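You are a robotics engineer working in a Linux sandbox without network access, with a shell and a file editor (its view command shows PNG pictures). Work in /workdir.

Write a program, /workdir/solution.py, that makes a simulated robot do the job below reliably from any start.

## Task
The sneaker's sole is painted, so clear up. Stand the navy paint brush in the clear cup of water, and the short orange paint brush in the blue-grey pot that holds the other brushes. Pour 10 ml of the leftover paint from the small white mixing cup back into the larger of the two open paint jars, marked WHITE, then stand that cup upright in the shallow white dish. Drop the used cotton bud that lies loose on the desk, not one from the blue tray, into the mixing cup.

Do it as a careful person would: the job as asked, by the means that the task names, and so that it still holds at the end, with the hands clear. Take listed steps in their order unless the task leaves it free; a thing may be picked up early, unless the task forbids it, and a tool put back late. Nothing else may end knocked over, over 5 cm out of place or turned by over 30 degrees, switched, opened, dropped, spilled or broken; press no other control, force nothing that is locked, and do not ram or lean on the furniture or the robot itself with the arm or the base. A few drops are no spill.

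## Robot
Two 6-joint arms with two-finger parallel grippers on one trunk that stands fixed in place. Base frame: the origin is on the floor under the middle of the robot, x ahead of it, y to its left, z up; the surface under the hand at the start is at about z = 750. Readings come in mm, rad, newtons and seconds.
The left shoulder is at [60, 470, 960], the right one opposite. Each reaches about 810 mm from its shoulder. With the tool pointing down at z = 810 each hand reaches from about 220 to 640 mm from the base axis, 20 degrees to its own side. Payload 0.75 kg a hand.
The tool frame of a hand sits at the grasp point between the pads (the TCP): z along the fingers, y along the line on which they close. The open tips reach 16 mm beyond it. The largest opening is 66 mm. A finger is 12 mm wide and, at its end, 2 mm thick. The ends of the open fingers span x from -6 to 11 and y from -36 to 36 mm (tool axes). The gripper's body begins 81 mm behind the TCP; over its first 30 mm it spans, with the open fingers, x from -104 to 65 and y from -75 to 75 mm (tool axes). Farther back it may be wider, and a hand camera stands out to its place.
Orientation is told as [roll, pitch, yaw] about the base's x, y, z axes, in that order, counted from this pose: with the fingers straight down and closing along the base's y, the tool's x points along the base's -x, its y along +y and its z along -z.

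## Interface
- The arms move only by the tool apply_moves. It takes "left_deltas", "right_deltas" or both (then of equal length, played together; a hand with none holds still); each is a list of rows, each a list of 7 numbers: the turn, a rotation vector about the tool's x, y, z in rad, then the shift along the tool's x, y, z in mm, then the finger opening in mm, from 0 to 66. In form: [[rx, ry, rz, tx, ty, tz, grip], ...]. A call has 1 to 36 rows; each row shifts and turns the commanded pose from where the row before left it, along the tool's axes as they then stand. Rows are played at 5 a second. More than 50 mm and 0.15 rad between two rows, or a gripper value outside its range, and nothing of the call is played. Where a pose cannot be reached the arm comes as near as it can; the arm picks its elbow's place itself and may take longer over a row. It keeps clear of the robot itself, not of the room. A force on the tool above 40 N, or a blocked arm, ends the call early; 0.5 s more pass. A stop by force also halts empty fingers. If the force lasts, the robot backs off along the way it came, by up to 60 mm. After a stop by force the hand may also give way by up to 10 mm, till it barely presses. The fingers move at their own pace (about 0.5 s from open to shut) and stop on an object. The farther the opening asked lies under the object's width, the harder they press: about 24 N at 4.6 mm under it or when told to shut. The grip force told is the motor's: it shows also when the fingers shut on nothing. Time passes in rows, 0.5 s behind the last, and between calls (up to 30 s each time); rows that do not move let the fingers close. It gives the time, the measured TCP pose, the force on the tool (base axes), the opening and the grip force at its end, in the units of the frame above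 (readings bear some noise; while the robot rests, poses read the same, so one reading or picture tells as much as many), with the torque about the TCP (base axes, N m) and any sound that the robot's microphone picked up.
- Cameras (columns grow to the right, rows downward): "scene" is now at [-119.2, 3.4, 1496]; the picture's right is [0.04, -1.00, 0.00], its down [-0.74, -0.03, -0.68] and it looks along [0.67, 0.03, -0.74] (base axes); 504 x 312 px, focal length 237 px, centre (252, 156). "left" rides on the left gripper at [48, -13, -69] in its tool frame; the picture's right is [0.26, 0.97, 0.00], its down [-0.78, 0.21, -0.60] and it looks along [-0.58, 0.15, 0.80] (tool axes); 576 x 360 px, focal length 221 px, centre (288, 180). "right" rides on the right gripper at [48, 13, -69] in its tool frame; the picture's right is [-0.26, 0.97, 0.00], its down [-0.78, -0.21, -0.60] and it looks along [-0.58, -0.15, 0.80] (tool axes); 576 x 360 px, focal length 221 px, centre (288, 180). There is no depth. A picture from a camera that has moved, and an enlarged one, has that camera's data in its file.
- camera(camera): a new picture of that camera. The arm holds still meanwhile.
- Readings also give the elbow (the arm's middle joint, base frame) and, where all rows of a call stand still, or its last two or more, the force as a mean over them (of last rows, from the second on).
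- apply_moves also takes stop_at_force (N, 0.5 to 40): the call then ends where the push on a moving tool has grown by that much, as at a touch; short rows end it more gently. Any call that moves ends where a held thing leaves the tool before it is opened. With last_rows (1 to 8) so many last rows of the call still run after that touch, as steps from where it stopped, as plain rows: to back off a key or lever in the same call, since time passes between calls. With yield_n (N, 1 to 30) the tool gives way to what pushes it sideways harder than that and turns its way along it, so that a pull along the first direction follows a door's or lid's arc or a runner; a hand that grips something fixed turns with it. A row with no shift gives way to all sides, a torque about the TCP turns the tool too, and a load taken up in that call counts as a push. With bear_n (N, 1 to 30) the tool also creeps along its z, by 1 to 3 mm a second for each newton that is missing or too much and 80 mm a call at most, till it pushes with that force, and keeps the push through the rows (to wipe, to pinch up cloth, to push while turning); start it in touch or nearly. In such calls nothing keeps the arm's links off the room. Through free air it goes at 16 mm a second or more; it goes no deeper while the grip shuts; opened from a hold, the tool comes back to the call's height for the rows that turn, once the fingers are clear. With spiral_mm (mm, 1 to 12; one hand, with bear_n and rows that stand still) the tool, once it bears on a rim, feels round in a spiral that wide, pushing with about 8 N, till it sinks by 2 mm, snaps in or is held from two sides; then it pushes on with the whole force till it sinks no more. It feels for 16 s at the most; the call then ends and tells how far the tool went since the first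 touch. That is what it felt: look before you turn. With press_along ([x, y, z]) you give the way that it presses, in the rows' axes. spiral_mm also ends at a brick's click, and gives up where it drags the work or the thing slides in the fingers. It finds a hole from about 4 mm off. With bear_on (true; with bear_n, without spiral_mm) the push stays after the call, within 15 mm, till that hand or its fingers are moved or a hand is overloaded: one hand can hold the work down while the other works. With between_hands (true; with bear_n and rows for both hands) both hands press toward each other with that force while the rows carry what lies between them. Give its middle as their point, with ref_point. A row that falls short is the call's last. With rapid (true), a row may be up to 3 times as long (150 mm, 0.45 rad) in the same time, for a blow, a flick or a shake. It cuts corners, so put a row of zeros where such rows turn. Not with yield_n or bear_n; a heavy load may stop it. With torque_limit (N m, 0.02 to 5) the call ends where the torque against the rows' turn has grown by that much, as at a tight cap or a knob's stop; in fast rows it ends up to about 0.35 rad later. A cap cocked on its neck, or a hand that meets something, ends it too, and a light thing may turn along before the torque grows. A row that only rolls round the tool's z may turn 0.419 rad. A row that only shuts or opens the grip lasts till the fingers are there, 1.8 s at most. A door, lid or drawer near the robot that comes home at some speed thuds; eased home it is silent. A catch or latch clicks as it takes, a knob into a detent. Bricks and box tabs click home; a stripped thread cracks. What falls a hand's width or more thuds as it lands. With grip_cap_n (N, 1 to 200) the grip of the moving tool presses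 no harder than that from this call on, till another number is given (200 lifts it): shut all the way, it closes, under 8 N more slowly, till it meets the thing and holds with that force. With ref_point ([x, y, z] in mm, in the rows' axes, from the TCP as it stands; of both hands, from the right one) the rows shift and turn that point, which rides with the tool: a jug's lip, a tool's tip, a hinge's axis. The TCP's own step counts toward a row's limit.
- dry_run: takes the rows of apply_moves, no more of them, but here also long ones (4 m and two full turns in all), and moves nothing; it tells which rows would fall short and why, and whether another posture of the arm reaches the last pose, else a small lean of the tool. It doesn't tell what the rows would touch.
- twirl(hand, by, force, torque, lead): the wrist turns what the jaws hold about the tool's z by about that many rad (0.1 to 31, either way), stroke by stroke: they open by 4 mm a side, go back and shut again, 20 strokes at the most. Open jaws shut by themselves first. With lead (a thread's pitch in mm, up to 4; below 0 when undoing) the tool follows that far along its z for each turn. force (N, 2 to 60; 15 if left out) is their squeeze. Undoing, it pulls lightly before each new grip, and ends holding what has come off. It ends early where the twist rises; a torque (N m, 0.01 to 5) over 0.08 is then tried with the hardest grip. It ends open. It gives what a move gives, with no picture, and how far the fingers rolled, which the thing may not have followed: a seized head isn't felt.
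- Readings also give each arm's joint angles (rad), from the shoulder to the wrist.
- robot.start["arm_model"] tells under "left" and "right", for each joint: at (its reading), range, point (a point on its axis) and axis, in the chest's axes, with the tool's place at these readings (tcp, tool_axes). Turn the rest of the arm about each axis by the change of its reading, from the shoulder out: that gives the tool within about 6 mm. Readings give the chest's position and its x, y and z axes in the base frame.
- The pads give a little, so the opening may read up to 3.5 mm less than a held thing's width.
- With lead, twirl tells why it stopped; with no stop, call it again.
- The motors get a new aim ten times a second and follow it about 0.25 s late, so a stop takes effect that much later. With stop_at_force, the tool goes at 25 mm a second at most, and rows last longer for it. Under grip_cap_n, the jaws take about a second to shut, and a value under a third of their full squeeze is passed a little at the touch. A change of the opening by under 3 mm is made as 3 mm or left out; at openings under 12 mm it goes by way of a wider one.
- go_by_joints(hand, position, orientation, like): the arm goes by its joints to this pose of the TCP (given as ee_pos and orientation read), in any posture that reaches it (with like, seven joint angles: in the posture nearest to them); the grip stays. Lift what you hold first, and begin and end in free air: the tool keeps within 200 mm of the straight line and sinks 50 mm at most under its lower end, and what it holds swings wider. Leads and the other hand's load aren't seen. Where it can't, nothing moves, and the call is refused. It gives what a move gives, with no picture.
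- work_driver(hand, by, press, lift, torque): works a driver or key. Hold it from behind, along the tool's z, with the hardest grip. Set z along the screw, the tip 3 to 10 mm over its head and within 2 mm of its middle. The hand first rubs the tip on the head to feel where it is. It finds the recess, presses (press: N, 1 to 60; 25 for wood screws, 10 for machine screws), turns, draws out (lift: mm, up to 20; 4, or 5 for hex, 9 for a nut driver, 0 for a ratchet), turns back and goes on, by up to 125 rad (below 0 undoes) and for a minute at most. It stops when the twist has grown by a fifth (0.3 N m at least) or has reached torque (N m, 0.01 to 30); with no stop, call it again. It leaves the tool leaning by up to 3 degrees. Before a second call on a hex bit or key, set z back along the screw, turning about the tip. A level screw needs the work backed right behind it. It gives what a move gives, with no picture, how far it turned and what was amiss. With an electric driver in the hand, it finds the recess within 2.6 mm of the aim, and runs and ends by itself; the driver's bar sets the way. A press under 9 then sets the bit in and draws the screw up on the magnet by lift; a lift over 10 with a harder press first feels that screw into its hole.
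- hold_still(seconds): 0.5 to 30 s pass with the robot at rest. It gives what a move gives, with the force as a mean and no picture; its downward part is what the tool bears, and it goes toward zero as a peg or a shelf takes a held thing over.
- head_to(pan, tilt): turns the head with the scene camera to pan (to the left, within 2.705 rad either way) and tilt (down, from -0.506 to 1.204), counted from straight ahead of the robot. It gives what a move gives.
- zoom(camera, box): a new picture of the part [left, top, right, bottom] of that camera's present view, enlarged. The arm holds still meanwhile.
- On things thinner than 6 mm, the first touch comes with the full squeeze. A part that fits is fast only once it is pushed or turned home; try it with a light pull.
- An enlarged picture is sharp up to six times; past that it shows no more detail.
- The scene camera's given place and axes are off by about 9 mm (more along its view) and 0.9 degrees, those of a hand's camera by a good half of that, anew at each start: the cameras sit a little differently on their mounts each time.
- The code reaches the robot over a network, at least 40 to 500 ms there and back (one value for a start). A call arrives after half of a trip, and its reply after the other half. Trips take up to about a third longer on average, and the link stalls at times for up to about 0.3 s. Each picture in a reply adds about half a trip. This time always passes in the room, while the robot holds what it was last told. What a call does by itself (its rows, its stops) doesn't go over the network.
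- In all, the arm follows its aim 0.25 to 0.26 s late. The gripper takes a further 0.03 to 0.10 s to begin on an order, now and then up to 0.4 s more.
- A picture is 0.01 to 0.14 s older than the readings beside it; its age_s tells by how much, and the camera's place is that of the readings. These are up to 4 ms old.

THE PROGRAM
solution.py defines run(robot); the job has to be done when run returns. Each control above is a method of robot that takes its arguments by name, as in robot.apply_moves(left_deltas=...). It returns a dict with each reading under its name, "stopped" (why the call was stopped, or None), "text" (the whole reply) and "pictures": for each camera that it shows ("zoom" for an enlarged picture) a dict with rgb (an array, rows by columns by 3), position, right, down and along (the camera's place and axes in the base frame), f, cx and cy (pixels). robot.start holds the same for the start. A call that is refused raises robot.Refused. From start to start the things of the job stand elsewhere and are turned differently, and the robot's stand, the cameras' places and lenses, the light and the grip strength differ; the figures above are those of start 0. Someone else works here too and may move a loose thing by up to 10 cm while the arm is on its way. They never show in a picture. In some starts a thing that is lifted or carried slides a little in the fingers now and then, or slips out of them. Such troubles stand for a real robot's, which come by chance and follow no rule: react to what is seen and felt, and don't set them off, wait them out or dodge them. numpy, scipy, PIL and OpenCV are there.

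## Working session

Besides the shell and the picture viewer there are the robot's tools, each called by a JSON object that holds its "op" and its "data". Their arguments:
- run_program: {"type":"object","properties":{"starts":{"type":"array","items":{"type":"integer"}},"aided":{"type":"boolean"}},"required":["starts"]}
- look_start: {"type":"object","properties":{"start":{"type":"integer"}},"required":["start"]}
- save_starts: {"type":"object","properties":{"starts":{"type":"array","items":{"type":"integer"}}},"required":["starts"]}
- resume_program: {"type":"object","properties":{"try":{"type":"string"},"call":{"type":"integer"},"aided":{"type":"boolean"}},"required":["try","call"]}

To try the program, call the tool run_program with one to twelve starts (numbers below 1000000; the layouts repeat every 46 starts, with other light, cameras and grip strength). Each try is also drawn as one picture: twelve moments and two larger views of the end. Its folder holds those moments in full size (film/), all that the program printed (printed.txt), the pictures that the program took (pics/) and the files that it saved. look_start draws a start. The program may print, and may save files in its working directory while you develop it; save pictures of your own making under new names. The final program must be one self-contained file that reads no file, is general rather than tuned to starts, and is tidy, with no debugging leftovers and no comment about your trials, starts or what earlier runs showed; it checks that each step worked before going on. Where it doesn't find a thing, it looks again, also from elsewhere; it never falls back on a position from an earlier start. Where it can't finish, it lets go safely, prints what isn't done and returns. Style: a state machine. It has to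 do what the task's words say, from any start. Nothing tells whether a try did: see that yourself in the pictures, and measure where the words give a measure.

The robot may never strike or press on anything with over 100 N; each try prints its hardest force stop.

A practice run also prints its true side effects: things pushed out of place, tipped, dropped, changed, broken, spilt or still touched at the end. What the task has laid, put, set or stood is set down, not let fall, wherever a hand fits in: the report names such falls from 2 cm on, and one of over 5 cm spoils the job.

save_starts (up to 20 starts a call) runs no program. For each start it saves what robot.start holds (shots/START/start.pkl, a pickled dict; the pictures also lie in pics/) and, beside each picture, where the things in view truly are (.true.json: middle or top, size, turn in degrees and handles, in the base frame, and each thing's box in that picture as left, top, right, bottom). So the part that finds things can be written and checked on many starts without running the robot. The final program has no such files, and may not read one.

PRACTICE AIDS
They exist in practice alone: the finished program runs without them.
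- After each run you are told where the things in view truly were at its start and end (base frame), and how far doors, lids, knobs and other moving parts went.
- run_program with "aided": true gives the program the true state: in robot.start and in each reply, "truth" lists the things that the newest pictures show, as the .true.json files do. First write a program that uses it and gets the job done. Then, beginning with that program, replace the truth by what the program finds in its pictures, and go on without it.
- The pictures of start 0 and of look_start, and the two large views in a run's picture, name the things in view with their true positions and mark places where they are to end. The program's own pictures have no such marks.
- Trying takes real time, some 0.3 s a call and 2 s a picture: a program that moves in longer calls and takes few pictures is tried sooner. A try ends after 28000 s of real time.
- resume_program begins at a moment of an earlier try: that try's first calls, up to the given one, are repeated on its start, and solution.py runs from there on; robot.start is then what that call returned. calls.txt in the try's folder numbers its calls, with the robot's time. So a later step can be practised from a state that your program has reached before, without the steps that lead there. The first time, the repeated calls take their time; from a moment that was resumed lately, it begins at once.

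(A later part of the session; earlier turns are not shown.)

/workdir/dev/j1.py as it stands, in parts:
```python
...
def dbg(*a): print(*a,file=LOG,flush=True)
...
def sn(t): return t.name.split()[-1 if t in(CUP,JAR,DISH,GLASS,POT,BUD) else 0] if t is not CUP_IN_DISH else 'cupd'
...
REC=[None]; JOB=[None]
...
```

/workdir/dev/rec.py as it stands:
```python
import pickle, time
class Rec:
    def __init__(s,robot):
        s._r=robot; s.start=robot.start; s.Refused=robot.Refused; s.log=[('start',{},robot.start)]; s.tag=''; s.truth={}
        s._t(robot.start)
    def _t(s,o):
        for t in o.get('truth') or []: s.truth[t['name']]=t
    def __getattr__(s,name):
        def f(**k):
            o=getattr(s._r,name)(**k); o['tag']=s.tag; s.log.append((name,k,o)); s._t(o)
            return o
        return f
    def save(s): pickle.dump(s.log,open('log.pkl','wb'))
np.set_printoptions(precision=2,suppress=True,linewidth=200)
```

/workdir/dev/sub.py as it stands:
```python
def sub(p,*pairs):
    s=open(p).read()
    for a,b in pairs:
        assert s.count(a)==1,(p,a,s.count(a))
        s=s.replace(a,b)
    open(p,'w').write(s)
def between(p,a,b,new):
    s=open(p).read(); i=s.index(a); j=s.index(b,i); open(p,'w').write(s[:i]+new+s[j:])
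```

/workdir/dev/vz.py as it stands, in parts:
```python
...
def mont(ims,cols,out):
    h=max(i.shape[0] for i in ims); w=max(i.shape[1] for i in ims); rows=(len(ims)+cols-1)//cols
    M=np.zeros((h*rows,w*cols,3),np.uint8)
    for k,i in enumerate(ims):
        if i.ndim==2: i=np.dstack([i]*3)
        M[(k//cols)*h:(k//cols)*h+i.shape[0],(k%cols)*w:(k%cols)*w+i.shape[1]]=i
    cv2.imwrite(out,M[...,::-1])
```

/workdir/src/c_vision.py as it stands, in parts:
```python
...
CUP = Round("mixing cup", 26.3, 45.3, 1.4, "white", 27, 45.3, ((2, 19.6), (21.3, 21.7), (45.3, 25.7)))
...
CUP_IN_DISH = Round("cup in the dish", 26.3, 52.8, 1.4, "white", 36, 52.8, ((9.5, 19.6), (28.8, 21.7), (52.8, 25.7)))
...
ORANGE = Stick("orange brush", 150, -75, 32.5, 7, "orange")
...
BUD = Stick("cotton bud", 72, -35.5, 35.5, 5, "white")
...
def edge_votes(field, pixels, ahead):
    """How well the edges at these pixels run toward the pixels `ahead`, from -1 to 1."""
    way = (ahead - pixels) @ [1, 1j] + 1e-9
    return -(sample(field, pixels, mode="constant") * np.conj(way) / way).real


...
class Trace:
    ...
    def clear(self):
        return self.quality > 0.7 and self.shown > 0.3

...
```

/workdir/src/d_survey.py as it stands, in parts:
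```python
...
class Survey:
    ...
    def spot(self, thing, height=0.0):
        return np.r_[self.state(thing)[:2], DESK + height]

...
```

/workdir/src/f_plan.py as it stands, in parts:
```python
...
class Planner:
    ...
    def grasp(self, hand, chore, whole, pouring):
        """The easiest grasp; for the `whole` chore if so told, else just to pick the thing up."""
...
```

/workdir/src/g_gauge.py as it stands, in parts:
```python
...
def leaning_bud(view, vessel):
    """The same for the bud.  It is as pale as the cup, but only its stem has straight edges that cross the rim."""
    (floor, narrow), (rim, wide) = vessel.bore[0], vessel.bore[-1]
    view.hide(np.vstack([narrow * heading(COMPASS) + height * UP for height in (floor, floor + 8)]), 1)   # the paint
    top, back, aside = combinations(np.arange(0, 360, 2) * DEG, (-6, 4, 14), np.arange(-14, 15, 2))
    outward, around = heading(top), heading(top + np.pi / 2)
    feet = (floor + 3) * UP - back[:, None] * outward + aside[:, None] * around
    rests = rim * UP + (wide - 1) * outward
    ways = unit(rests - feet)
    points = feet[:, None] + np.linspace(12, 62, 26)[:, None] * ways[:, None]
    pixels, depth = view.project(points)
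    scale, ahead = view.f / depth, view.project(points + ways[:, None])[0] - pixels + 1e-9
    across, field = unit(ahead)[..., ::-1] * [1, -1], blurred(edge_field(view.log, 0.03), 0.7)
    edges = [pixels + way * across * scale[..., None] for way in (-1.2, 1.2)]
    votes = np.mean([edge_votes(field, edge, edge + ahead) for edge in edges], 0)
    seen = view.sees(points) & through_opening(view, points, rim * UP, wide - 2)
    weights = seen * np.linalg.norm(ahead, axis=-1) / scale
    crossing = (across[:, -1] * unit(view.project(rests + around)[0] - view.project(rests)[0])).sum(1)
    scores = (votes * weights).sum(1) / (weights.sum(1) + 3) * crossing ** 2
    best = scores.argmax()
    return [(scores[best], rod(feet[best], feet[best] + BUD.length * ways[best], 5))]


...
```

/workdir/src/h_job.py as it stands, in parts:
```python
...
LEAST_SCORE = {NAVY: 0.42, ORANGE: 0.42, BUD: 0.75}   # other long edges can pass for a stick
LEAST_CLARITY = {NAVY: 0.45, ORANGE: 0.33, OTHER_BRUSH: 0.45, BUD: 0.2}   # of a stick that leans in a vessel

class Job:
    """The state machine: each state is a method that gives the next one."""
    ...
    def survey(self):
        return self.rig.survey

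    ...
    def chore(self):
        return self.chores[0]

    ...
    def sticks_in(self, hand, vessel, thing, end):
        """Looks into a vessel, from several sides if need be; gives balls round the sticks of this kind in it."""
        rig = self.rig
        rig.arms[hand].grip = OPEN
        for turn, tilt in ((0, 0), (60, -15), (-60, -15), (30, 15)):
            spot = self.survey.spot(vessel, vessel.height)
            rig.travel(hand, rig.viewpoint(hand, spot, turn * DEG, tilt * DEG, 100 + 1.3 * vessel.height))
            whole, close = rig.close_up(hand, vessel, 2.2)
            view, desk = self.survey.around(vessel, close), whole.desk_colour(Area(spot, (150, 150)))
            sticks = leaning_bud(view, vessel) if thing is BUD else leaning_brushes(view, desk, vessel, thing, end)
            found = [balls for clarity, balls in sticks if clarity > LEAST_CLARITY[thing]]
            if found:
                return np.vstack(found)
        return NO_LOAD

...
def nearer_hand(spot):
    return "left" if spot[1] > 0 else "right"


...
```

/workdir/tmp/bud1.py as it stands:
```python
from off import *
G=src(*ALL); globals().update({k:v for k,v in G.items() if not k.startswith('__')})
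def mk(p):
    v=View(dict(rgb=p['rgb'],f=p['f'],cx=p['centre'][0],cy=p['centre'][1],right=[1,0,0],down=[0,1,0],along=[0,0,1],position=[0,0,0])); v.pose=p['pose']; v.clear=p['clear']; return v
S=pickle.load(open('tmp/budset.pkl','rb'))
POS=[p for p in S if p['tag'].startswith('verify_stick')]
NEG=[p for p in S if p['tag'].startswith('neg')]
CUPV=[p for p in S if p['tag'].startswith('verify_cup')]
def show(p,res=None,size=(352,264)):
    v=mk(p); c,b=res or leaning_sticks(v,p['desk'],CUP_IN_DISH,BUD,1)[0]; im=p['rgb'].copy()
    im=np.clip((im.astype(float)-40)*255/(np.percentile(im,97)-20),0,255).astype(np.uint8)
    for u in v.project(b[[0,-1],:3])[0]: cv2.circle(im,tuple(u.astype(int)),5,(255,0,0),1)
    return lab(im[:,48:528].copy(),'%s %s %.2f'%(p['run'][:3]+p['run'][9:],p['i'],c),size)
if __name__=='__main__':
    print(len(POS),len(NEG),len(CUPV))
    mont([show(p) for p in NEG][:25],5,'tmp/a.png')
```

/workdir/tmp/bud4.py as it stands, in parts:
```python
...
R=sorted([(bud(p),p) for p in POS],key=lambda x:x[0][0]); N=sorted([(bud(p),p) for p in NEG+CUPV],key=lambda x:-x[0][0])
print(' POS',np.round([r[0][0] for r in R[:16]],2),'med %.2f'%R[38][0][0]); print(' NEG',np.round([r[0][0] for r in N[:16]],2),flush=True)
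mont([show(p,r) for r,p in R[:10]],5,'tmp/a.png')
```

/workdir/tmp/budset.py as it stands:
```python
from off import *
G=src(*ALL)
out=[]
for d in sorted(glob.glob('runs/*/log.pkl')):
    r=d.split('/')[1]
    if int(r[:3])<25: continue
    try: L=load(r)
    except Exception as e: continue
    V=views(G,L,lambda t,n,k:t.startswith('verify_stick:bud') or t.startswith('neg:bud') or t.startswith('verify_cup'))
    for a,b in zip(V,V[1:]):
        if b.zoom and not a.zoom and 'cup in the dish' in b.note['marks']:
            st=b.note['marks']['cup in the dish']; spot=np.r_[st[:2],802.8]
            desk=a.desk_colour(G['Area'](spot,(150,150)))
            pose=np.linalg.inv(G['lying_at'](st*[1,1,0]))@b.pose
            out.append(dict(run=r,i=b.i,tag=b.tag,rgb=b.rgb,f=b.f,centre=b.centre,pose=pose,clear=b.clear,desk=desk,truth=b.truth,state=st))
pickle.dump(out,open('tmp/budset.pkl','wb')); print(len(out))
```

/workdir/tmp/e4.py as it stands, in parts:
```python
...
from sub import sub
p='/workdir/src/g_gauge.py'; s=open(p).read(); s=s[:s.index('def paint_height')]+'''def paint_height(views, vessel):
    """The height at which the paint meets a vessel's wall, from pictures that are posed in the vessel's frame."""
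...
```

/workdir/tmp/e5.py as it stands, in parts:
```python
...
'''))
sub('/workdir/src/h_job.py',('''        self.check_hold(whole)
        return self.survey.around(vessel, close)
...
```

{"op": "run_program", "data": {"starts": [54,69,68,83,59,278]}}

```text
start 54: the program ran to its end; ended at 681 s after 486 calls; force stops 0; side effects: none; picture: runs/053_start54/film.png
truly, at the start (base frame, mm): navy paint brush middle [278.0, -353.0, 753.0], turned -140.0 degrees; rinsing cup middle [456.0, -113.0, 793.0], turned 125.0 degrees; short orange paint brush middle [231.0, -196.0, 753.0], turned 109.0 degrees; brush pot middle [505.0, -325.0, 800.0], turned 180.0 degrees; mixing cup middle [242.0, -55.0, 773.0], turned 101.0 degrees; white paint jar middle [352.0, 152.0, 771.0], turned 30.0 degrees; white paint dish middle [295.0, 342.0, 764.0], turned 121.0 degrees; cotton bud middle [548.0, -5.0, 752.0], turned -158.0 degrees; red paint brush middle [484.0, -332.0, 838.0], turned 179.0 degrees; yellow paint brush middle [484.0, -319.0, 837.0], turned -178.0 degrees; wax dauber middle [492.0, -242.0, 785.0], turned 180.0 degrees; open wax tin middle [590.0, -295.0, 760.0], turned 180.0 degrees; yellow jar cap middle [484.0, 246.0, 789.0], turned -90.0 degrees; folded cleaning cloth middle [555.0, 110.0, 753.0], its own corners [[617.0, 180.0, 751.0], [610.0, 180.0, 753.0], [611.0, 176.0, 754.0], [615.0, 173.0, 756.0]], 27% lying open; yellow paint jar middle [484.0, 246.0, 771.0], turned -90.0 degrees; brown sneaker middle [629.0, -435.0, 801.0], turned -176.0 degrees
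truly, at the end (base frame, mm): navy paint brush middle [479.0, -134.0, 842.0], turned 138.0 degrees; rinsing cup middle [456.0, -113.0, 793.0], turned 125.0 degrees; short orange paint brush middle [521.0, -320.0, 822.0], turned 75.0 degrees; brush pot middle [505.0, -325.0, 800.0], turned 180.0 degrees; mixing cup middle [295.0, 342.0, 780.0], turned 129.0 degrees; white paint jar middle [352.0, 152.0, 771.0], turned 30.0 degrees; white paint dish middle [295.0, 342.0, 764.0], turned 121.0 degrees; cotton bud middle [291.0, 350.0, 792.0], turned -63.0 degrees; black jar cap middle [486.0, 322.0, 789.0], turned -90.0 degrees; sponge middle [520.0, 530.0, 766.0]; small spray bottle middle [530.0, 670.0, 862.0], turned -150.0 degrees; black paint jar middle [486.0, 322.0, 771.0], turned -90.0 degrees; yellow jar cap middle [484.0, 246.0, 789.0], turned -90.0 degrees; wax dauber middle [492.0, -242.0, 785.0], turned 180.0 degrees; yellow paint jar middle [484.0, 246.0, 771.0], turned -90.0 degrees; red jar cap middle [547.0, 266.0, 789.0], turned -90.0 degrees
truly, parts that move: left desk drawer slides from 0 (shut) to 220 (open) mm: 0 at the start, 0 to 0 on the way, 0 at the end; right desk drawer slides from 0 (shut) to 220 (open) mm: 0 at the start, 0 to 0 on the way, 0 at the end; middle desk drawer slides from 0 (shut) to 220 (open) mm: 0 at the start, 0 to 0 on the way, 0 at the end; small spray bottle trigger turns from 0 (shut) to 20 (open) degrees: -0 at the start, -0 to -0 on the way, -0 at the end; kitchen scale tare button slides from 0 (shut) to 2 (open) mm: -0 at the start, -0 to -0 on the way, -0 at the end
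trouble: (test) let go of the orange brush
trouble: the orange brush is not in the hand
trouble: the orange brush does not show in the brush pot
by its level the jar has got 10.4 ml
trouble: (test) let go of the cotton bud
trouble: the cotton bud is not in the hand
trouble: the cotton bud does not show in the cup in the dish

start 69: the program ran to its end; ended at 627 s after 384 calls; force stops 0; side effects: none; picture: runs/053_start69/film.png
truly, at the start (base frame, mm): navy paint brush middle [246.0, -268.0, 753.0], turned -64.0 degrees; rinsing cup middle [444.0, -60.0, 793.0], turned 43.0 degrees; short orange paint brush middle [265.0, -115.0, 753.0], turned -18.0 degrees; brush pot middle [455.0, -275.0, 800.0], turned 180.0 degrees; mixing cup middle [314.0, 67.0, 773.0], turned -79.0 degrees; white paint jar middle [396.0, 52.0, 771.0], turned -38.0 degrees; white paint dish middle [299.0, 273.0, 764.0], turned 65.0 degrees; cotton bud middle [543.0, -32.0, 752.0], turned -94.0 degrees; wax dauber middle [442.0, -192.0, 785.0], turned 180.0 degrees; yellow jar cap middle [434.0, 296.0, 789.0], turned -90.0 degrees; folded cleaning cloth middle [505.0, 160.0, 753.0], its own corners [[567.0, 230.0, 751.0], [560.0, 230.0, 753.0], [561.0, 226.0, 754.0], [565.0, 223.0, 756.0]], 27% lying open; yellow paint jar middle [434.0, 296.0, 771.0], turned -90.0 degrees; open wax tin middle [540.0, -245.0, 760.0], turned 180.0 degrees; red jar cap middle [497.0, 316.0, 789.0], turned -90.0 degrees; black jar cap middle [436.0, 372.0, 789.0], turned -90.0 degrees; red paint jar middle [497.0, 316.0, 771.0], turned -90.0 degrees
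truly, at the end (base frame, mm): rinsing cup middle [444.0, -60.0, 793.0], turned 43.0 degrees; short orange paint brush middle [471.0, -269.0, 822.0], turned 76.0 degrees; brush pot middle [455.0, -275.0, 800.0], turned 180.0 degrees; mixing cup middle [299.0, 273.0, 780.0], turned 162.0 degrees; white paint jar middle [396.0, 52.0, 771.0], turned -38.0 degrees; white paint dish middle [299.0, 273.0, 764.0], turned 65.0 degrees; cotton bud middle [532.0, -35.0, 752.0], turned -84.0 degrees; red paint brush middle [434.0, -281.0, 837.0], turned 179.0 degrees; black jar cap middle [436.0, 372.0, 789.0], turned -90.0 degrees; yellow paint brush middle [434.0, -269.0, 837.0], turned -178.0 degrees; black paint jar middle [436.0, 372.0, 771.0], turned -90.0 degrees; yellow jar cap middle [434.0, 296.0, 789.0], turned -90.0 degrees; sponge middle [470.0, 580.0, 766.0]; yellow paint jar middle [434.0, 296.0, 771.0], turned -90.0 degrees; red jar cap middle [497.0, 316.0, 789.0], turned -90.0 degrees; kitchen scale tare button middle [454.0, -655.0, 769.0], slid to -0.0 (shut 0.0, open 2.0)
truly, parts that move: kitchen scale tare button slides from 0 (shut) to 2 (open) mm: -0 at the start, -0 to -0 on the way, -0 at the end
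trouble: (test) let go of the orange brush
trouble: the orange brush is not in the hand
trouble: the orange brush does not show in the brush pot
by its level the jar has got 10.0 ml
trouble: (test) let go of the cotton bud
trouble: the cotton bud is not in the hand

start 68: the program ran to its end; ended at 642 s after 456 calls; force stops 0; side effects: none; picture: runs/053_start68/film.png
truly, at the start (base frame, mm): navy paint brush middle [301.0, -348.0, 753.0], turned -20.0 degrees; rinsing cup middle [484.0, -113.0, 793.0], turned -58.0 degrees; short orange paint brush middle [293.0, -191.0, 753.0], turned 96.0 degrees; brush pot middle [505.0, -325.0, 800.0], turned 180.0 degrees; mixing cup middle [250.0, -50.0, 773.0], turned 30.0 degrees; white paint jar middle [313.0, 77.0, 771.0], turned 95.0 degrees; white paint dish middle [352.0, 327.0, 764.0], turned -101.0 degrees; cotton bud middle [523.0, 2.0, 752.0], turned 28.0 degrees; red paint brush middle [485.0, -332.0, 838.0], turned 179.0 degrees; yellow paint brush middle [484.0, -319.0, 837.0], turned -178.0 degrees; wax dauber middle [492.0, -242.0, 785.0], turned -180.0 degrees; open wax tin middle [590.0, -295.0, 760.0], turned 180.0 degrees; brown sneaker middle [630.0, -435.0, 801.0], turned -176.0 degrees; yellow jar cap middle [484.0, 246.0, 789.0], turned -90.0 degrees; yellow paint jar middle [484.0, 246.0, 771.0], turned -90.0 degrees; grey insole middle [682.0, -177.0, 752.0], turned 3.0 degrees
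truly, at the end (base frame, mm): navy paint brush middle [507.0, -134.0, 842.0], turned 137.0 degrees; rinsing cup middle [484.0, -113.0, 793.0], turned -58.0 degrees; short orange paint brush middle [521.0, -320.0, 822.0], turned 73.0 degrees; brush pot middle [505.0, -325.0, 800.0], turned 180.0 degrees; mixing cup middle [349.0, 329.0, 780.0], turned 65.0 degrees; white paint jar middle [313.0, 77.0, 771.0], turned 95.0 degrees; white paint dish middle [352.0, 327.0, 764.0], turned -101.0 degrees; cotton bud middle [354.0, 322.0, 792.0], turned -65.0 degrees; black jar cap middle [486.0, 322.0, 789.0], turned -90.0 degrees; sponge middle [520.0, 530.0, 766.0]; black paint jar middle [486.0, 322.0, 771.0], turned -90.0 degrees; small spray bottle middle [530.0, 670.0, 862.0], turned -150.0 degrees; yellow jar cap middle [484.0, 246.0, 789.0], turned -90.0 degrees; yellow paint jar middle [484.0, 246.0, 771.0], turned -90.0 degrees; wax dauber middle [492.0, -242.0, 785.0], turned -180.0 degrees; red jar cap middle [547.0, 266.0, 789.0], turned -90.0 degrees
truly, parts that move: right desk drawer slides from 0 (shut) to 220 (open) mm: 0 at the start, 0 to 0 on the way, 0 at the end; middle desk drawer slides from 0 (shut) to 220 (open) mm: 0 at the start, 0 to 0 on the way, 0 at the end; small spray bottle trigger turns from 0 (shut) to 20 (open) degrees: -0 at the start, -0 to -0 on the way, -0 at the end; left desk drawer slides from 0 (shut) to 220 (open) mm: 0 at the start, 0 to 0 on the way, 0 at the end
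trouble: (test) let go of the orange brush
trouble: the orange brush is not in the hand
trouble: the orange brush does not show in the brush pot
by its level the jar has got 10.7 ml
trouble: (test) let go of the cotton bud
trouble: the cotton bud is not in the hand
trouble: the cotton bud does not show in the cup in the dish

start 83: the program ran to its end; ended at 611 s after 434 calls; force stops 0; side effects: none; picture: runs/053_start83/film.png
truly, at the start (base frame, mm): navy paint brush middle [398.0, -436.0, 753.0], turned -91.0 degrees; rinsing cup middle [461.0, -122.0, 793.0], turned 165.0 degrees; short orange paint brush middle [333.0, -73.0, 753.0], turned 93.0 degrees; brush pot middle [505.0, -325.0, 800.0], turned 180.0 degrees; mixing cup middle [227.0, -8.0, 773.0], turned 85.0 degrees; white paint jar middle [387.0, 125.0, 771.0], turned 13.0 degrees; white paint dish middle [287.0, 169.0, 764.0], turned 97.0 degrees; cotton bud middle [568.0, -26.0, 752.0], turned -130.0 degrees; red paint brush middle [484.0, -332.0, 838.0], turned 179.0 degrees; yellow paint brush middle [484.0, -319.0, 837.0], turned -178.0 degrees; wax dauber middle [492.0, -242.0, 785.0], turned 180.0 degrees; yellow jar cap middle [484.0, 246.0, 789.0], turned -90.0 degrees; yellow paint jar middle [484.0, 246.0, 771.0], turned -90.0 degrees; folded cleaning cloth middle [555.0, 110.0, 753.0], its own corners [[617.0, 180.0, 751.0], [610.0, 180.0, 753.0], [611.0, 176.0, 754.0], [615.0, 173.0, 756.0]], 27% lying open; red jar cap middle [547.0, 266.0, 789.0], turned -90.0 degrees; black jar cap middle [486.0, 322.0, 789.0], turned -90.0 degrees
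truly, at the end (base frame, mm): navy paint brush middle [433.0, -106.0, 844.0], turned -29.0 degrees; rinsing cup middle [461.0, -123.0, 793.0], turned 165.0 degrees; short orange paint brush middle [520.0, -319.0, 821.0], turned -31.0 degrees; brush pot middle [505.0, -325.0, 800.0], turned 180.0 degrees; mixing cup middle [287.0, 169.0, 780.0], turned 132.0 degrees; white paint jar middle [387.0, 125.0, 771.0], turned 13.0 degrees; white paint dish middle [287.0, 169.0, 764.0], turned 97.0 degrees; cotton bud middle [292.0, 188.0, 800.0], turned 71.0 degrees; red paint brush middle [484.0, -332.0, 838.0], turned 179.0 degrees; yellow paint brush middle [484.0, -322.0, 838.0], turned -179.0 degrees; black jar cap middle [486.0, 322.0, 789.0], turned -90.0 degrees; sponge middle [520.0, 530.0, 766.0]; black paint jar middle [486.0, 322.0, 771.0], turned -90.0 degrees; small spray bottle middle [530.0, 670.0, 862.0], turned -150.0 degrees; yellow jar cap middle [484.0, 246.0, 789.0], turned -90.0 degrees; yellow paint jar middle [484.0, 246.0, 771.0], turned -90.0 degrees
truly, parts that move: middle desk drawer slides from 0 (shut) to 220 (open) mm: 0 at the start, 0 to 0 on the way, 0 at the end; right desk drawer slides from 0 (shut) to 220 (open) mm: 0 at the start, 0 to 0 on the way, 0 at the end; small spray bottle trigger turns from 0 (shut) to 20 (open) degrees: -0 at the start, -0 to -0 on the way, -0 at the end
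trouble: (test) let go of the orange brush
trouble: the orange brush is not in the hand
trouble: the orange brush does not show in the brush pot
by its level the jar has got 9.4 ml
trouble: (test) let go of the cotton bud
trouble: the cotton bud is not in the hand
trouble: the cotton bud does not show in the cup in the dish

start 59: the program ran to its end; ended at 611 s after 416 calls; force stops 0; side effects: none; picture: runs/053_start59/film.png
truly, at the start (base frame, mm): navy paint brush middle [357.0, -349.0, 753.0], turned -59.0 degrees; rinsing cup middle [479.0, -150.0, 793.0], turned -145.0 degrees; short orange paint brush middle [260.0, -174.0, 753.0], turned -95.0 degrees; brush pot middle [505.0, -325.0, 800.0], turned 180.0 degrees; mixing cup middle [264.0, -35.0, 773.0], turned 91.0 degrees; white paint jar middle [368.0, 114.0, 771.0], turned 13.0 degrees; white paint dish middle [290.0, 115.0, 764.0], turned -97.0 degrees; cotton bud middle [490.0, -81.0, 752.0], turned -11.0 degrees; yellow jar cap middle [484.0, 246.0, 789.0], turned -90.0 degrees; folded cleaning cloth middle [555.0, 110.0, 753.0], its own corners [[617.0, 180.0, 751.0], [610.0, 181.0, 753.0], [611.0, 177.0, 754.0], [615.0, 173.0, 756.0]], 27% lying open; yellow paint jar middle [484.0, 246.0, 771.0], turned -90.0 degrees; wax dauber middle [492.0, -242.0, 785.0], turned -180.0 degrees; red jar cap middle [547.0, 266.0, 789.0], turned -90.0 degrees; yellow paint brush middle [484.0, -319.0, 837.0], turned -178.0 degrees; black jar cap middle [486.0, 322.0, 789.0], turned -90.0 degrees; red paint jar middle [547.0, 266.0, 771.0], turned -90.0 degrees
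truly, at the end (base frame, mm): navy paint brush middle [451.0, -167.0, 845.0], turned 39.0 degrees; rinsing cup middle [479.0, -150.0, 793.0], turned -145.0 degrees; short orange paint brush middle [522.0, -325.0, 822.0], turned 54.0 degrees; brush pot middle [505.0, -325.0, 800.0], turned -180.0 degrees; mixing cup middle [290.0, 118.0, 780.0], turned 96.0 degrees; white paint jar middle [368.0, 114.0, 771.0], turned 13.0 degrees; white paint dish middle [290.0, 115.0, 764.0], turned -97.0 degrees; cotton bud middle [287.0, 127.0, 792.0], turned -76.0 degrees; black jar cap middle [486.0, 322.0, 789.0], turned -90.0 degrees; sponge middle [520.0, 530.0, 766.0]; small spray bottle middle [530.0, 670.0, 862.0], turned -150.0 degrees; black paint jar middle [486.0, 322.0, 771.0], turned -90.0 degrees; yellow jar cap middle [484.0, 246.0, 789.0], turned -90.0 degrees; wax dauber middle [492.0, -242.0, 785.0], turned -180.0 degrees; yellow paint jar middle [484.0, 246.0, 771.0], turned -90.0 degrees; red jar cap middle [547.0, 266.0, 789.0], turned -90.0 degrees
truly, parts that move: middle desk drawer slides from 0 (shut) to 220 (open) mm: 0 at the start, 0 to 0 on the way, 0 at the end; kitchen scale tare button slides from 0 (shut) to 2 (open) mm: -0 at the start, -0 to -0 on the way, -0 at the end; right desk drawer slides from 0 (shut) to 220 (open) mm: 0 at the start, 0 to 0 on the way, 0 at the end; small spray bottle trigger turns from 0 (shut) to 20 (open) degrees: -0 at the start, -0 to -0 on the way, -0 at the end
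trouble: (test) let go of the orange brush
trouble: the orange brush is not in the hand
trouble: the orange brush does not show in the brush pot
by its level the jar has got 10.8 ml
trouble: (test) let go of the cotton bud
trouble: the cotton bud is not in the hand
trouble: the cotton bud does not show in the cup in the dish

start 278: the program ran to its end; ended at 695 s after 476 calls; force stops 0; side effects: none; picture: runs/053_start278/film.png
truly, at the start (base frame, mm): navy paint brush middle [303.0, -379.0, 753.0], turned -15.0 degrees; rinsing cup middle [457.0, -94.0, 793.0], turned 133.0 degrees; short orange paint brush middle [324.0, -217.0, 753.0], turned -22.0 degrees; brush pot middle [505.0, -275.0, 800.0], turned 180.0 degrees; mixing cup middle [335.0, 107.0, 773.0], turned 68.0 degrees; white paint jar middle [318.0, 179.0, 771.0], turned -171.0 degrees; white paint dish middle [328.0, 353.0, 764.0], turned -180.0 degrees; cotton bud middle [561.0, 17.0, 752.0], turned -10.0 degrees; yellow jar cap middle [484.0, 296.0, 789.0], turned -90.0 degrees; yellow paint jar middle [484.0, 296.0, 771.0], turned -90.0 degrees; red paint brush middle [485.0, -282.0, 838.0], turned 179.0 degrees; yellow paint brush middle [484.0, -269.0, 837.0], turned -178.0 degrees; folded cleaning cloth middle [555.0, 160.0, 753.0], its own corners [[617.0, 230.0, 751.0], [610.0, 230.0, 753.0], [611.0, 226.0, 754.0], [615.0, 223.0, 756.0]], 27% lying open; red jar cap middle [547.0, 316.0, 789.0], turned -90.0 degrees; black jar cap middle [486.0, 372.0, 789.0], turned -90.0 degrees; wax dauber middle [492.0, -192.0, 785.0], turned 180.0 degrees
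truly, at the end (base frame, mm): rinsing cup middle [457.0, -94.0, 793.0], turned 133.0 degrees; short orange paint brush middle [521.0, -279.0, 822.0], turned 40.0 degrees; brush pot middle [505.0, -275.0, 800.0], turned 180.0 degrees; mixing cup middle [330.0, 358.0, 780.0], turned 65.0 degrees; white paint jar middle [318.0, 179.0, 771.0], turned -171.0 degrees; white paint dish middle [329.0, 355.0, 764.0], turned -180.0 degrees; cotton bud middle [331.0, 349.0, 792.0], turned 78.0 degrees; black jar cap middle [486.0, 372.0, 789.0], turned -90.0 degrees; black paint jar middle [486.0, 372.0, 771.0], turned -90.0 degrees; yellow jar cap middle [484.0, 296.0, 789.0], turned -90.0 degrees; sponge middle [520.0, 580.0, 766.0]; yellow paint jar middle [484.0, 296.0, 771.0], turned -90.0 degrees; red jar cap middle [547.0, 316.0, 789.0], turned -90.0 degrees; kitchen scale tare button middle [504.0, -655.0, 769.0], slid to -0.0 (shut 0.0, open 2.0); small spray bottle middle [530.0, 720.0, 862.0], turned -150.0 degrees; red paint jar middle [547.0, 316.0, 771.0], turned -90.0 degrees
truly, parts that move: middle desk drawer slides from 0 (shut) to 220 (open) mm: 0 at the start, 0 to 0 on the way, 0 at the end; kitchen scale tare button slides from 0 (shut) to 2 (open) mm: -0 at the start, -0 to -0 on the way, -0 at the end
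trouble: (test) let go of the orange brush
trouble: the orange brush is not in the hand
trouble: the orange brush does not show in the brush pot
by its level the jar has got 10.0 ml
trouble: (test) let go of the cotton bud
trouble: the cotton bud is not in the hand
trouble: the cotton bud does not show in the cup in the dish
```

```bash
cd /workdir && for s in 54 69 68 83 59 278; do echo -n "$s: "; awk '/== verify_stick:(bud|orange)/{f=1;printf "| ";next} /^==/{f=0} f&&/sticks/{printf "%s ",substr($2,1,4)}' runs/053_start$s/dbg.txt; echo; done
./py tmp/budset.py; cat > tmp/bud5.py <<'E'
exec(open('tmp/bud1.py').read().split("if __name__")[0])
def bud(p):
    v=mk(p); v.clear=v.clear.copy(); return leaning_bud(v,CUP_IN_DISH)[0]
X=[p for p in POS if p['run'] in('053_start69','053_start59','053_start83')]
mont([show(p,bud(p),(440,330)) for p in X][:12],4,'tmp/a.png')
E
./py tmp/bud5.py
```

```text
54: | 0.00 0.00 0.00 0.06 | 0.71 | 0.05 -0.0 -0.0 0.11 | 0.41 
69: | 0.01 0.00 0.00 0.09 | 0.72 | 0.03 -0.0 -0.0 0.23 
68: | 0.00 0.00 0.00 0.00 | 0.72 | -0.0 -0.0 -0.0 0.04 | 0.57 
83: | 0.05 0.00 0.00 0.09 | 0.77 | 0.03 0.01 -0.0 0.10 | 0.34 
59: | 0.00 0.00 0.00 0.09 | 0.69 | 0.03 0.03 -0.0 0.11 | 0.30 
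278: | 0.00 0.00 0.00 0.10 | 0.73 | 0.04 -0.0 -0.0 0.04 | 0.60 
214
```

View /workdir/tmp/a.png

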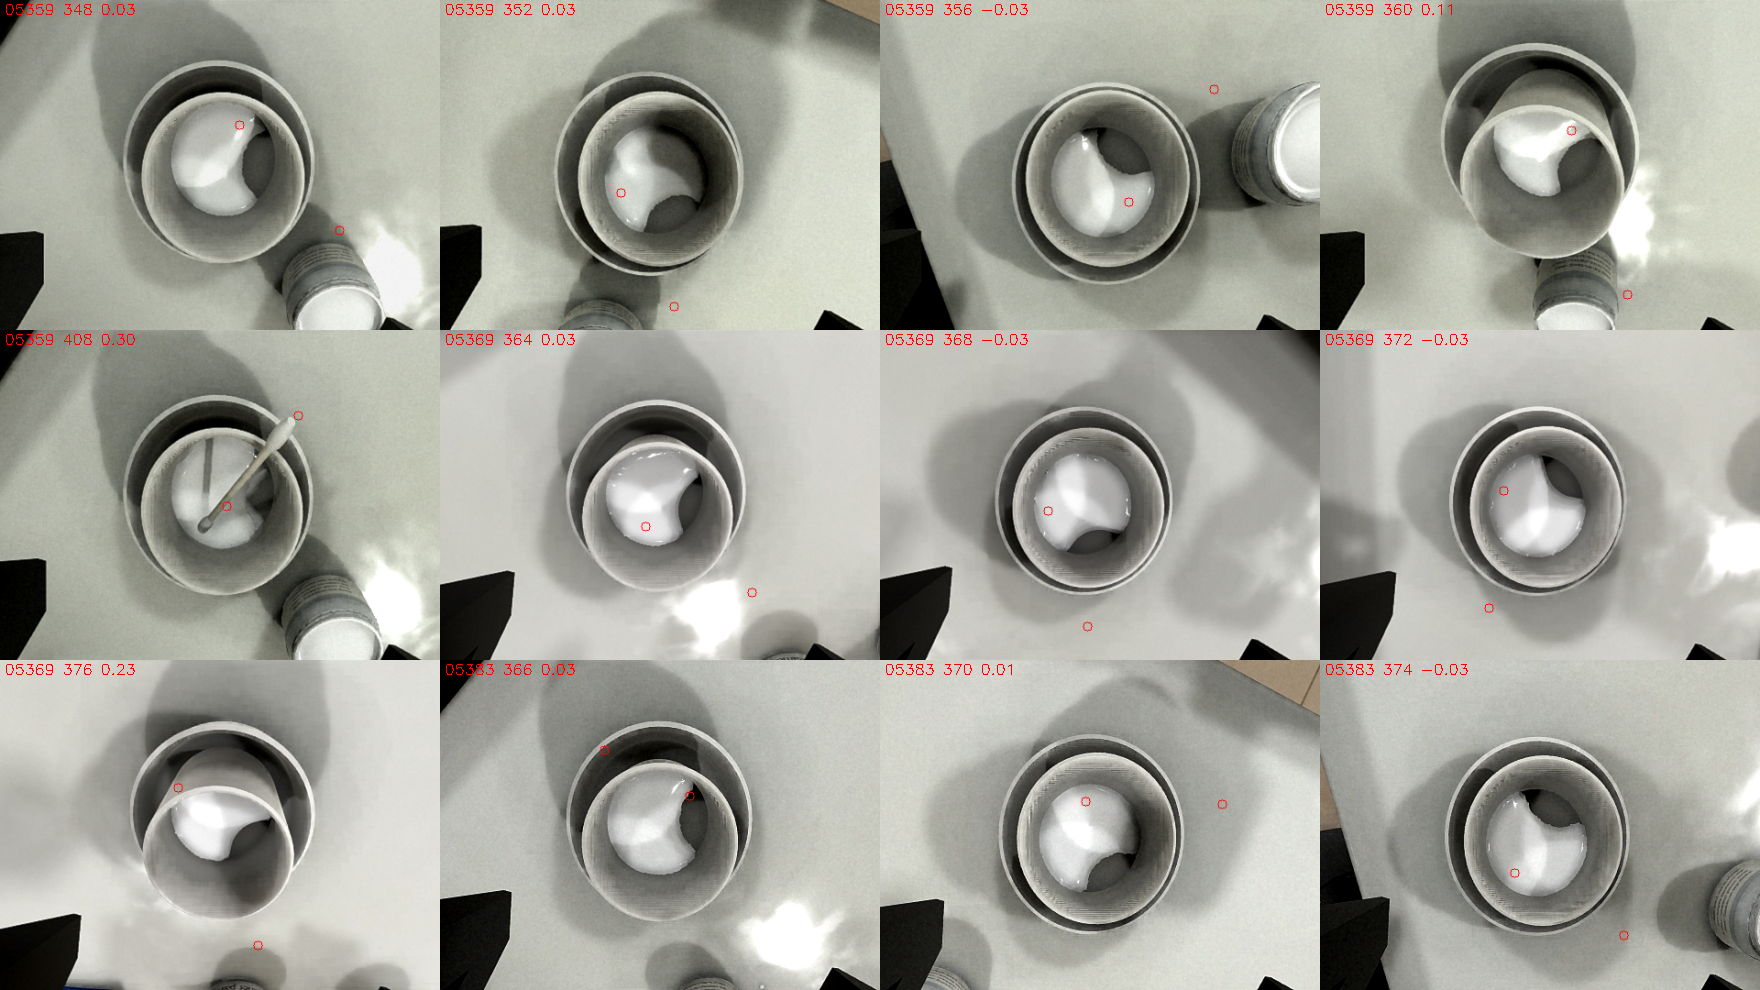

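```bash
cd /workdir && cat > tmp/bud6.py <<'E'
exec(open('tmp/bud1.py').read().split("if __name__")[0])
last={}
for p in POS: last[p['run']]=p['i']
NEG+=[p for p in POS if p['run'].startswith('053') and (p['i']!=last[p['run']] or p['run']=='053_start69')]; ids={id(p) for p in NEG}; POS=[p for p in POS if id(p) not in ids]
S0=open('src/g_gauge.py').read()
old="votes = np.mean([edge_votes(field, edge, edge + ahead) for edge in edges], 0)"
assert old in S0
for w in map(float,sys.argv[1:]):
    exec(S0.replace(old,f"V=np.sort([edge_votes(field, edge, edge + ahead) for edge in edges], 0); votes=V[0]*{w}+V[1]*{1-w}"),G)
    def bud(p):
        v=mk(p); v.clear=v.clear.copy(); return G['leaning_bud'](v,CUP_IN_DISH)[0]
    R=sorted([bud(p)[0] for p in POS]); N=sorted([bud(p)[0] for p in NEG+CUPV])[::-1]
    print(w,len(R),len(N),'\n POS',np.round(R[:16],2),'med %.2f'%R[40]); print(' NEG',np.round(N[:16],2),flush=True)
E
(./py tmp/bud6.py .5 .75 > tmp/o1.txt & ./py tmp/bud6.py .9 1 > tmp/o2.txt; wait); cat tmp/o1.txt tmp/o2.txt
```

```text
0.5 82 132 
 POS [0.16 0.21 0.21 0.23 0.23 0.23 0.25 0.27 0.27 0.28 0.29 0.3  0.3  0.31 0.31 0.31] med 0.50
 NEG [0.23 0.15 0.15 0.14 0.11 0.11 0.11 0.11 0.11 0.11 0.11 0.11 0.1  0.1  0.1  0.09]
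0.75 82 132 
 POS [0.11 0.15 0.17 0.17 0.18 0.18 0.2  0.21 0.24 0.25 0.25 0.26 0.27 0.27 0.27 0.28] med 0.46
 NEG [0.17 0.13 0.1  0.1  0.09 0.08 0.07 0.07 0.07 0.06 0.06 0.06 0.05 0.05 0.04 0.04]
0.9 82 132 
 POS [0.08 0.11 0.13 0.15 0.17 0.17 0.18 0.18 0.23 0.23 0.23 0.24 0.25 0.25 0.25 0.26] med 0.44
 NEG [0.14 0.12 0.08 0.08 0.07 0.06 0.06 0.06 0.05 0.04 0.04 0.04 0.04 0.03 0.03 0.03]
1.0 82 132 
 POS [0.07 0.1  0.1  0.13 0.16 0.16 0.17 0.18 0.21 0.22 0.22 0.23 0.24 0.24 0.24 0.24] med 0.43
 NEG [0.12 0.11 0.08 0.06 0.05 0.05 0.04 0.04 0.04 0.04 0.04 0.03 0.03 0.03 0.02 0.02]
```

```bash
cd /workdir && cat > tmp/e.py <<'E'
from sub import sub
sub('src/g_gauge.py',("votes = np.mean([edge_votes(field, edge, edge + ahead) for edge in edges], 0)","votes = np.min([edge_votes(field, edge, edge + ahead) for edge in edges], 0)"),
 ("It is as pale as the cup, but only its stem has straight edges that cross the rim.","It is as pale as the cup, but only its stem has two edges that cross the rim."))
sub('src/h_job.py',("((0, 0), (60, -15), (-60, -15), (30, 15))","((0, 0), (60, -15), (-60, -15), (0, -25))"),('BUD: 0.2}','BUD: 0.18}'))
E
./py tmp/e.py; cat > dev/k4.py <<'E'


def allviews(job,hand,vessel,thing,end):
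    old=dict(LEAST_CLARITY); LEAST_CLARITY[thing]=9
    try: job.sticks_in(hand,vessel,thing,end)
    finally: LEAST_CLARITY.update(old)
_choose=Job.choose; ASKED=set()
def choose(self):
    o=_choose(self)
    if getattr(o,'__name__','')=='pick' and self.chore.thing in (ORANGE,BUD) and self.chore.thing not in ASKED:
        ASKED.add(self.chore.thing)
        def negative():
            c=self.chore; REC[0].tag='neg:'+sn(c.thing); dbg('== NEG',c.thing.name)
            try: allviews(self,nearer_hand(self.survey.spot(c.vessel)),c.vessel,c.thing,self.grasp.end)
            finally: REC[0].tag=''
            return self.choose
        return negative
    return o
Job.choose=choose
_next=Job.next_chore
def next_chore(self):
    c=self.chore
    if c.thing is not CUP:
        REC[0].tag='pos:'+sn(c.thing); dbg('== POS',c.thing.name)
        try: allviews(self,nearer_hand(self.survey.spot(c.vessel)),c.vessel,c.thing,self.grasp.end)
        finally: REC[0].tag=''
    return _next(self)
Job.next_chore=next_chore
E
./mk dev/rec.py dev/j1.py dev/k4.py
```

```text
(no output)
```

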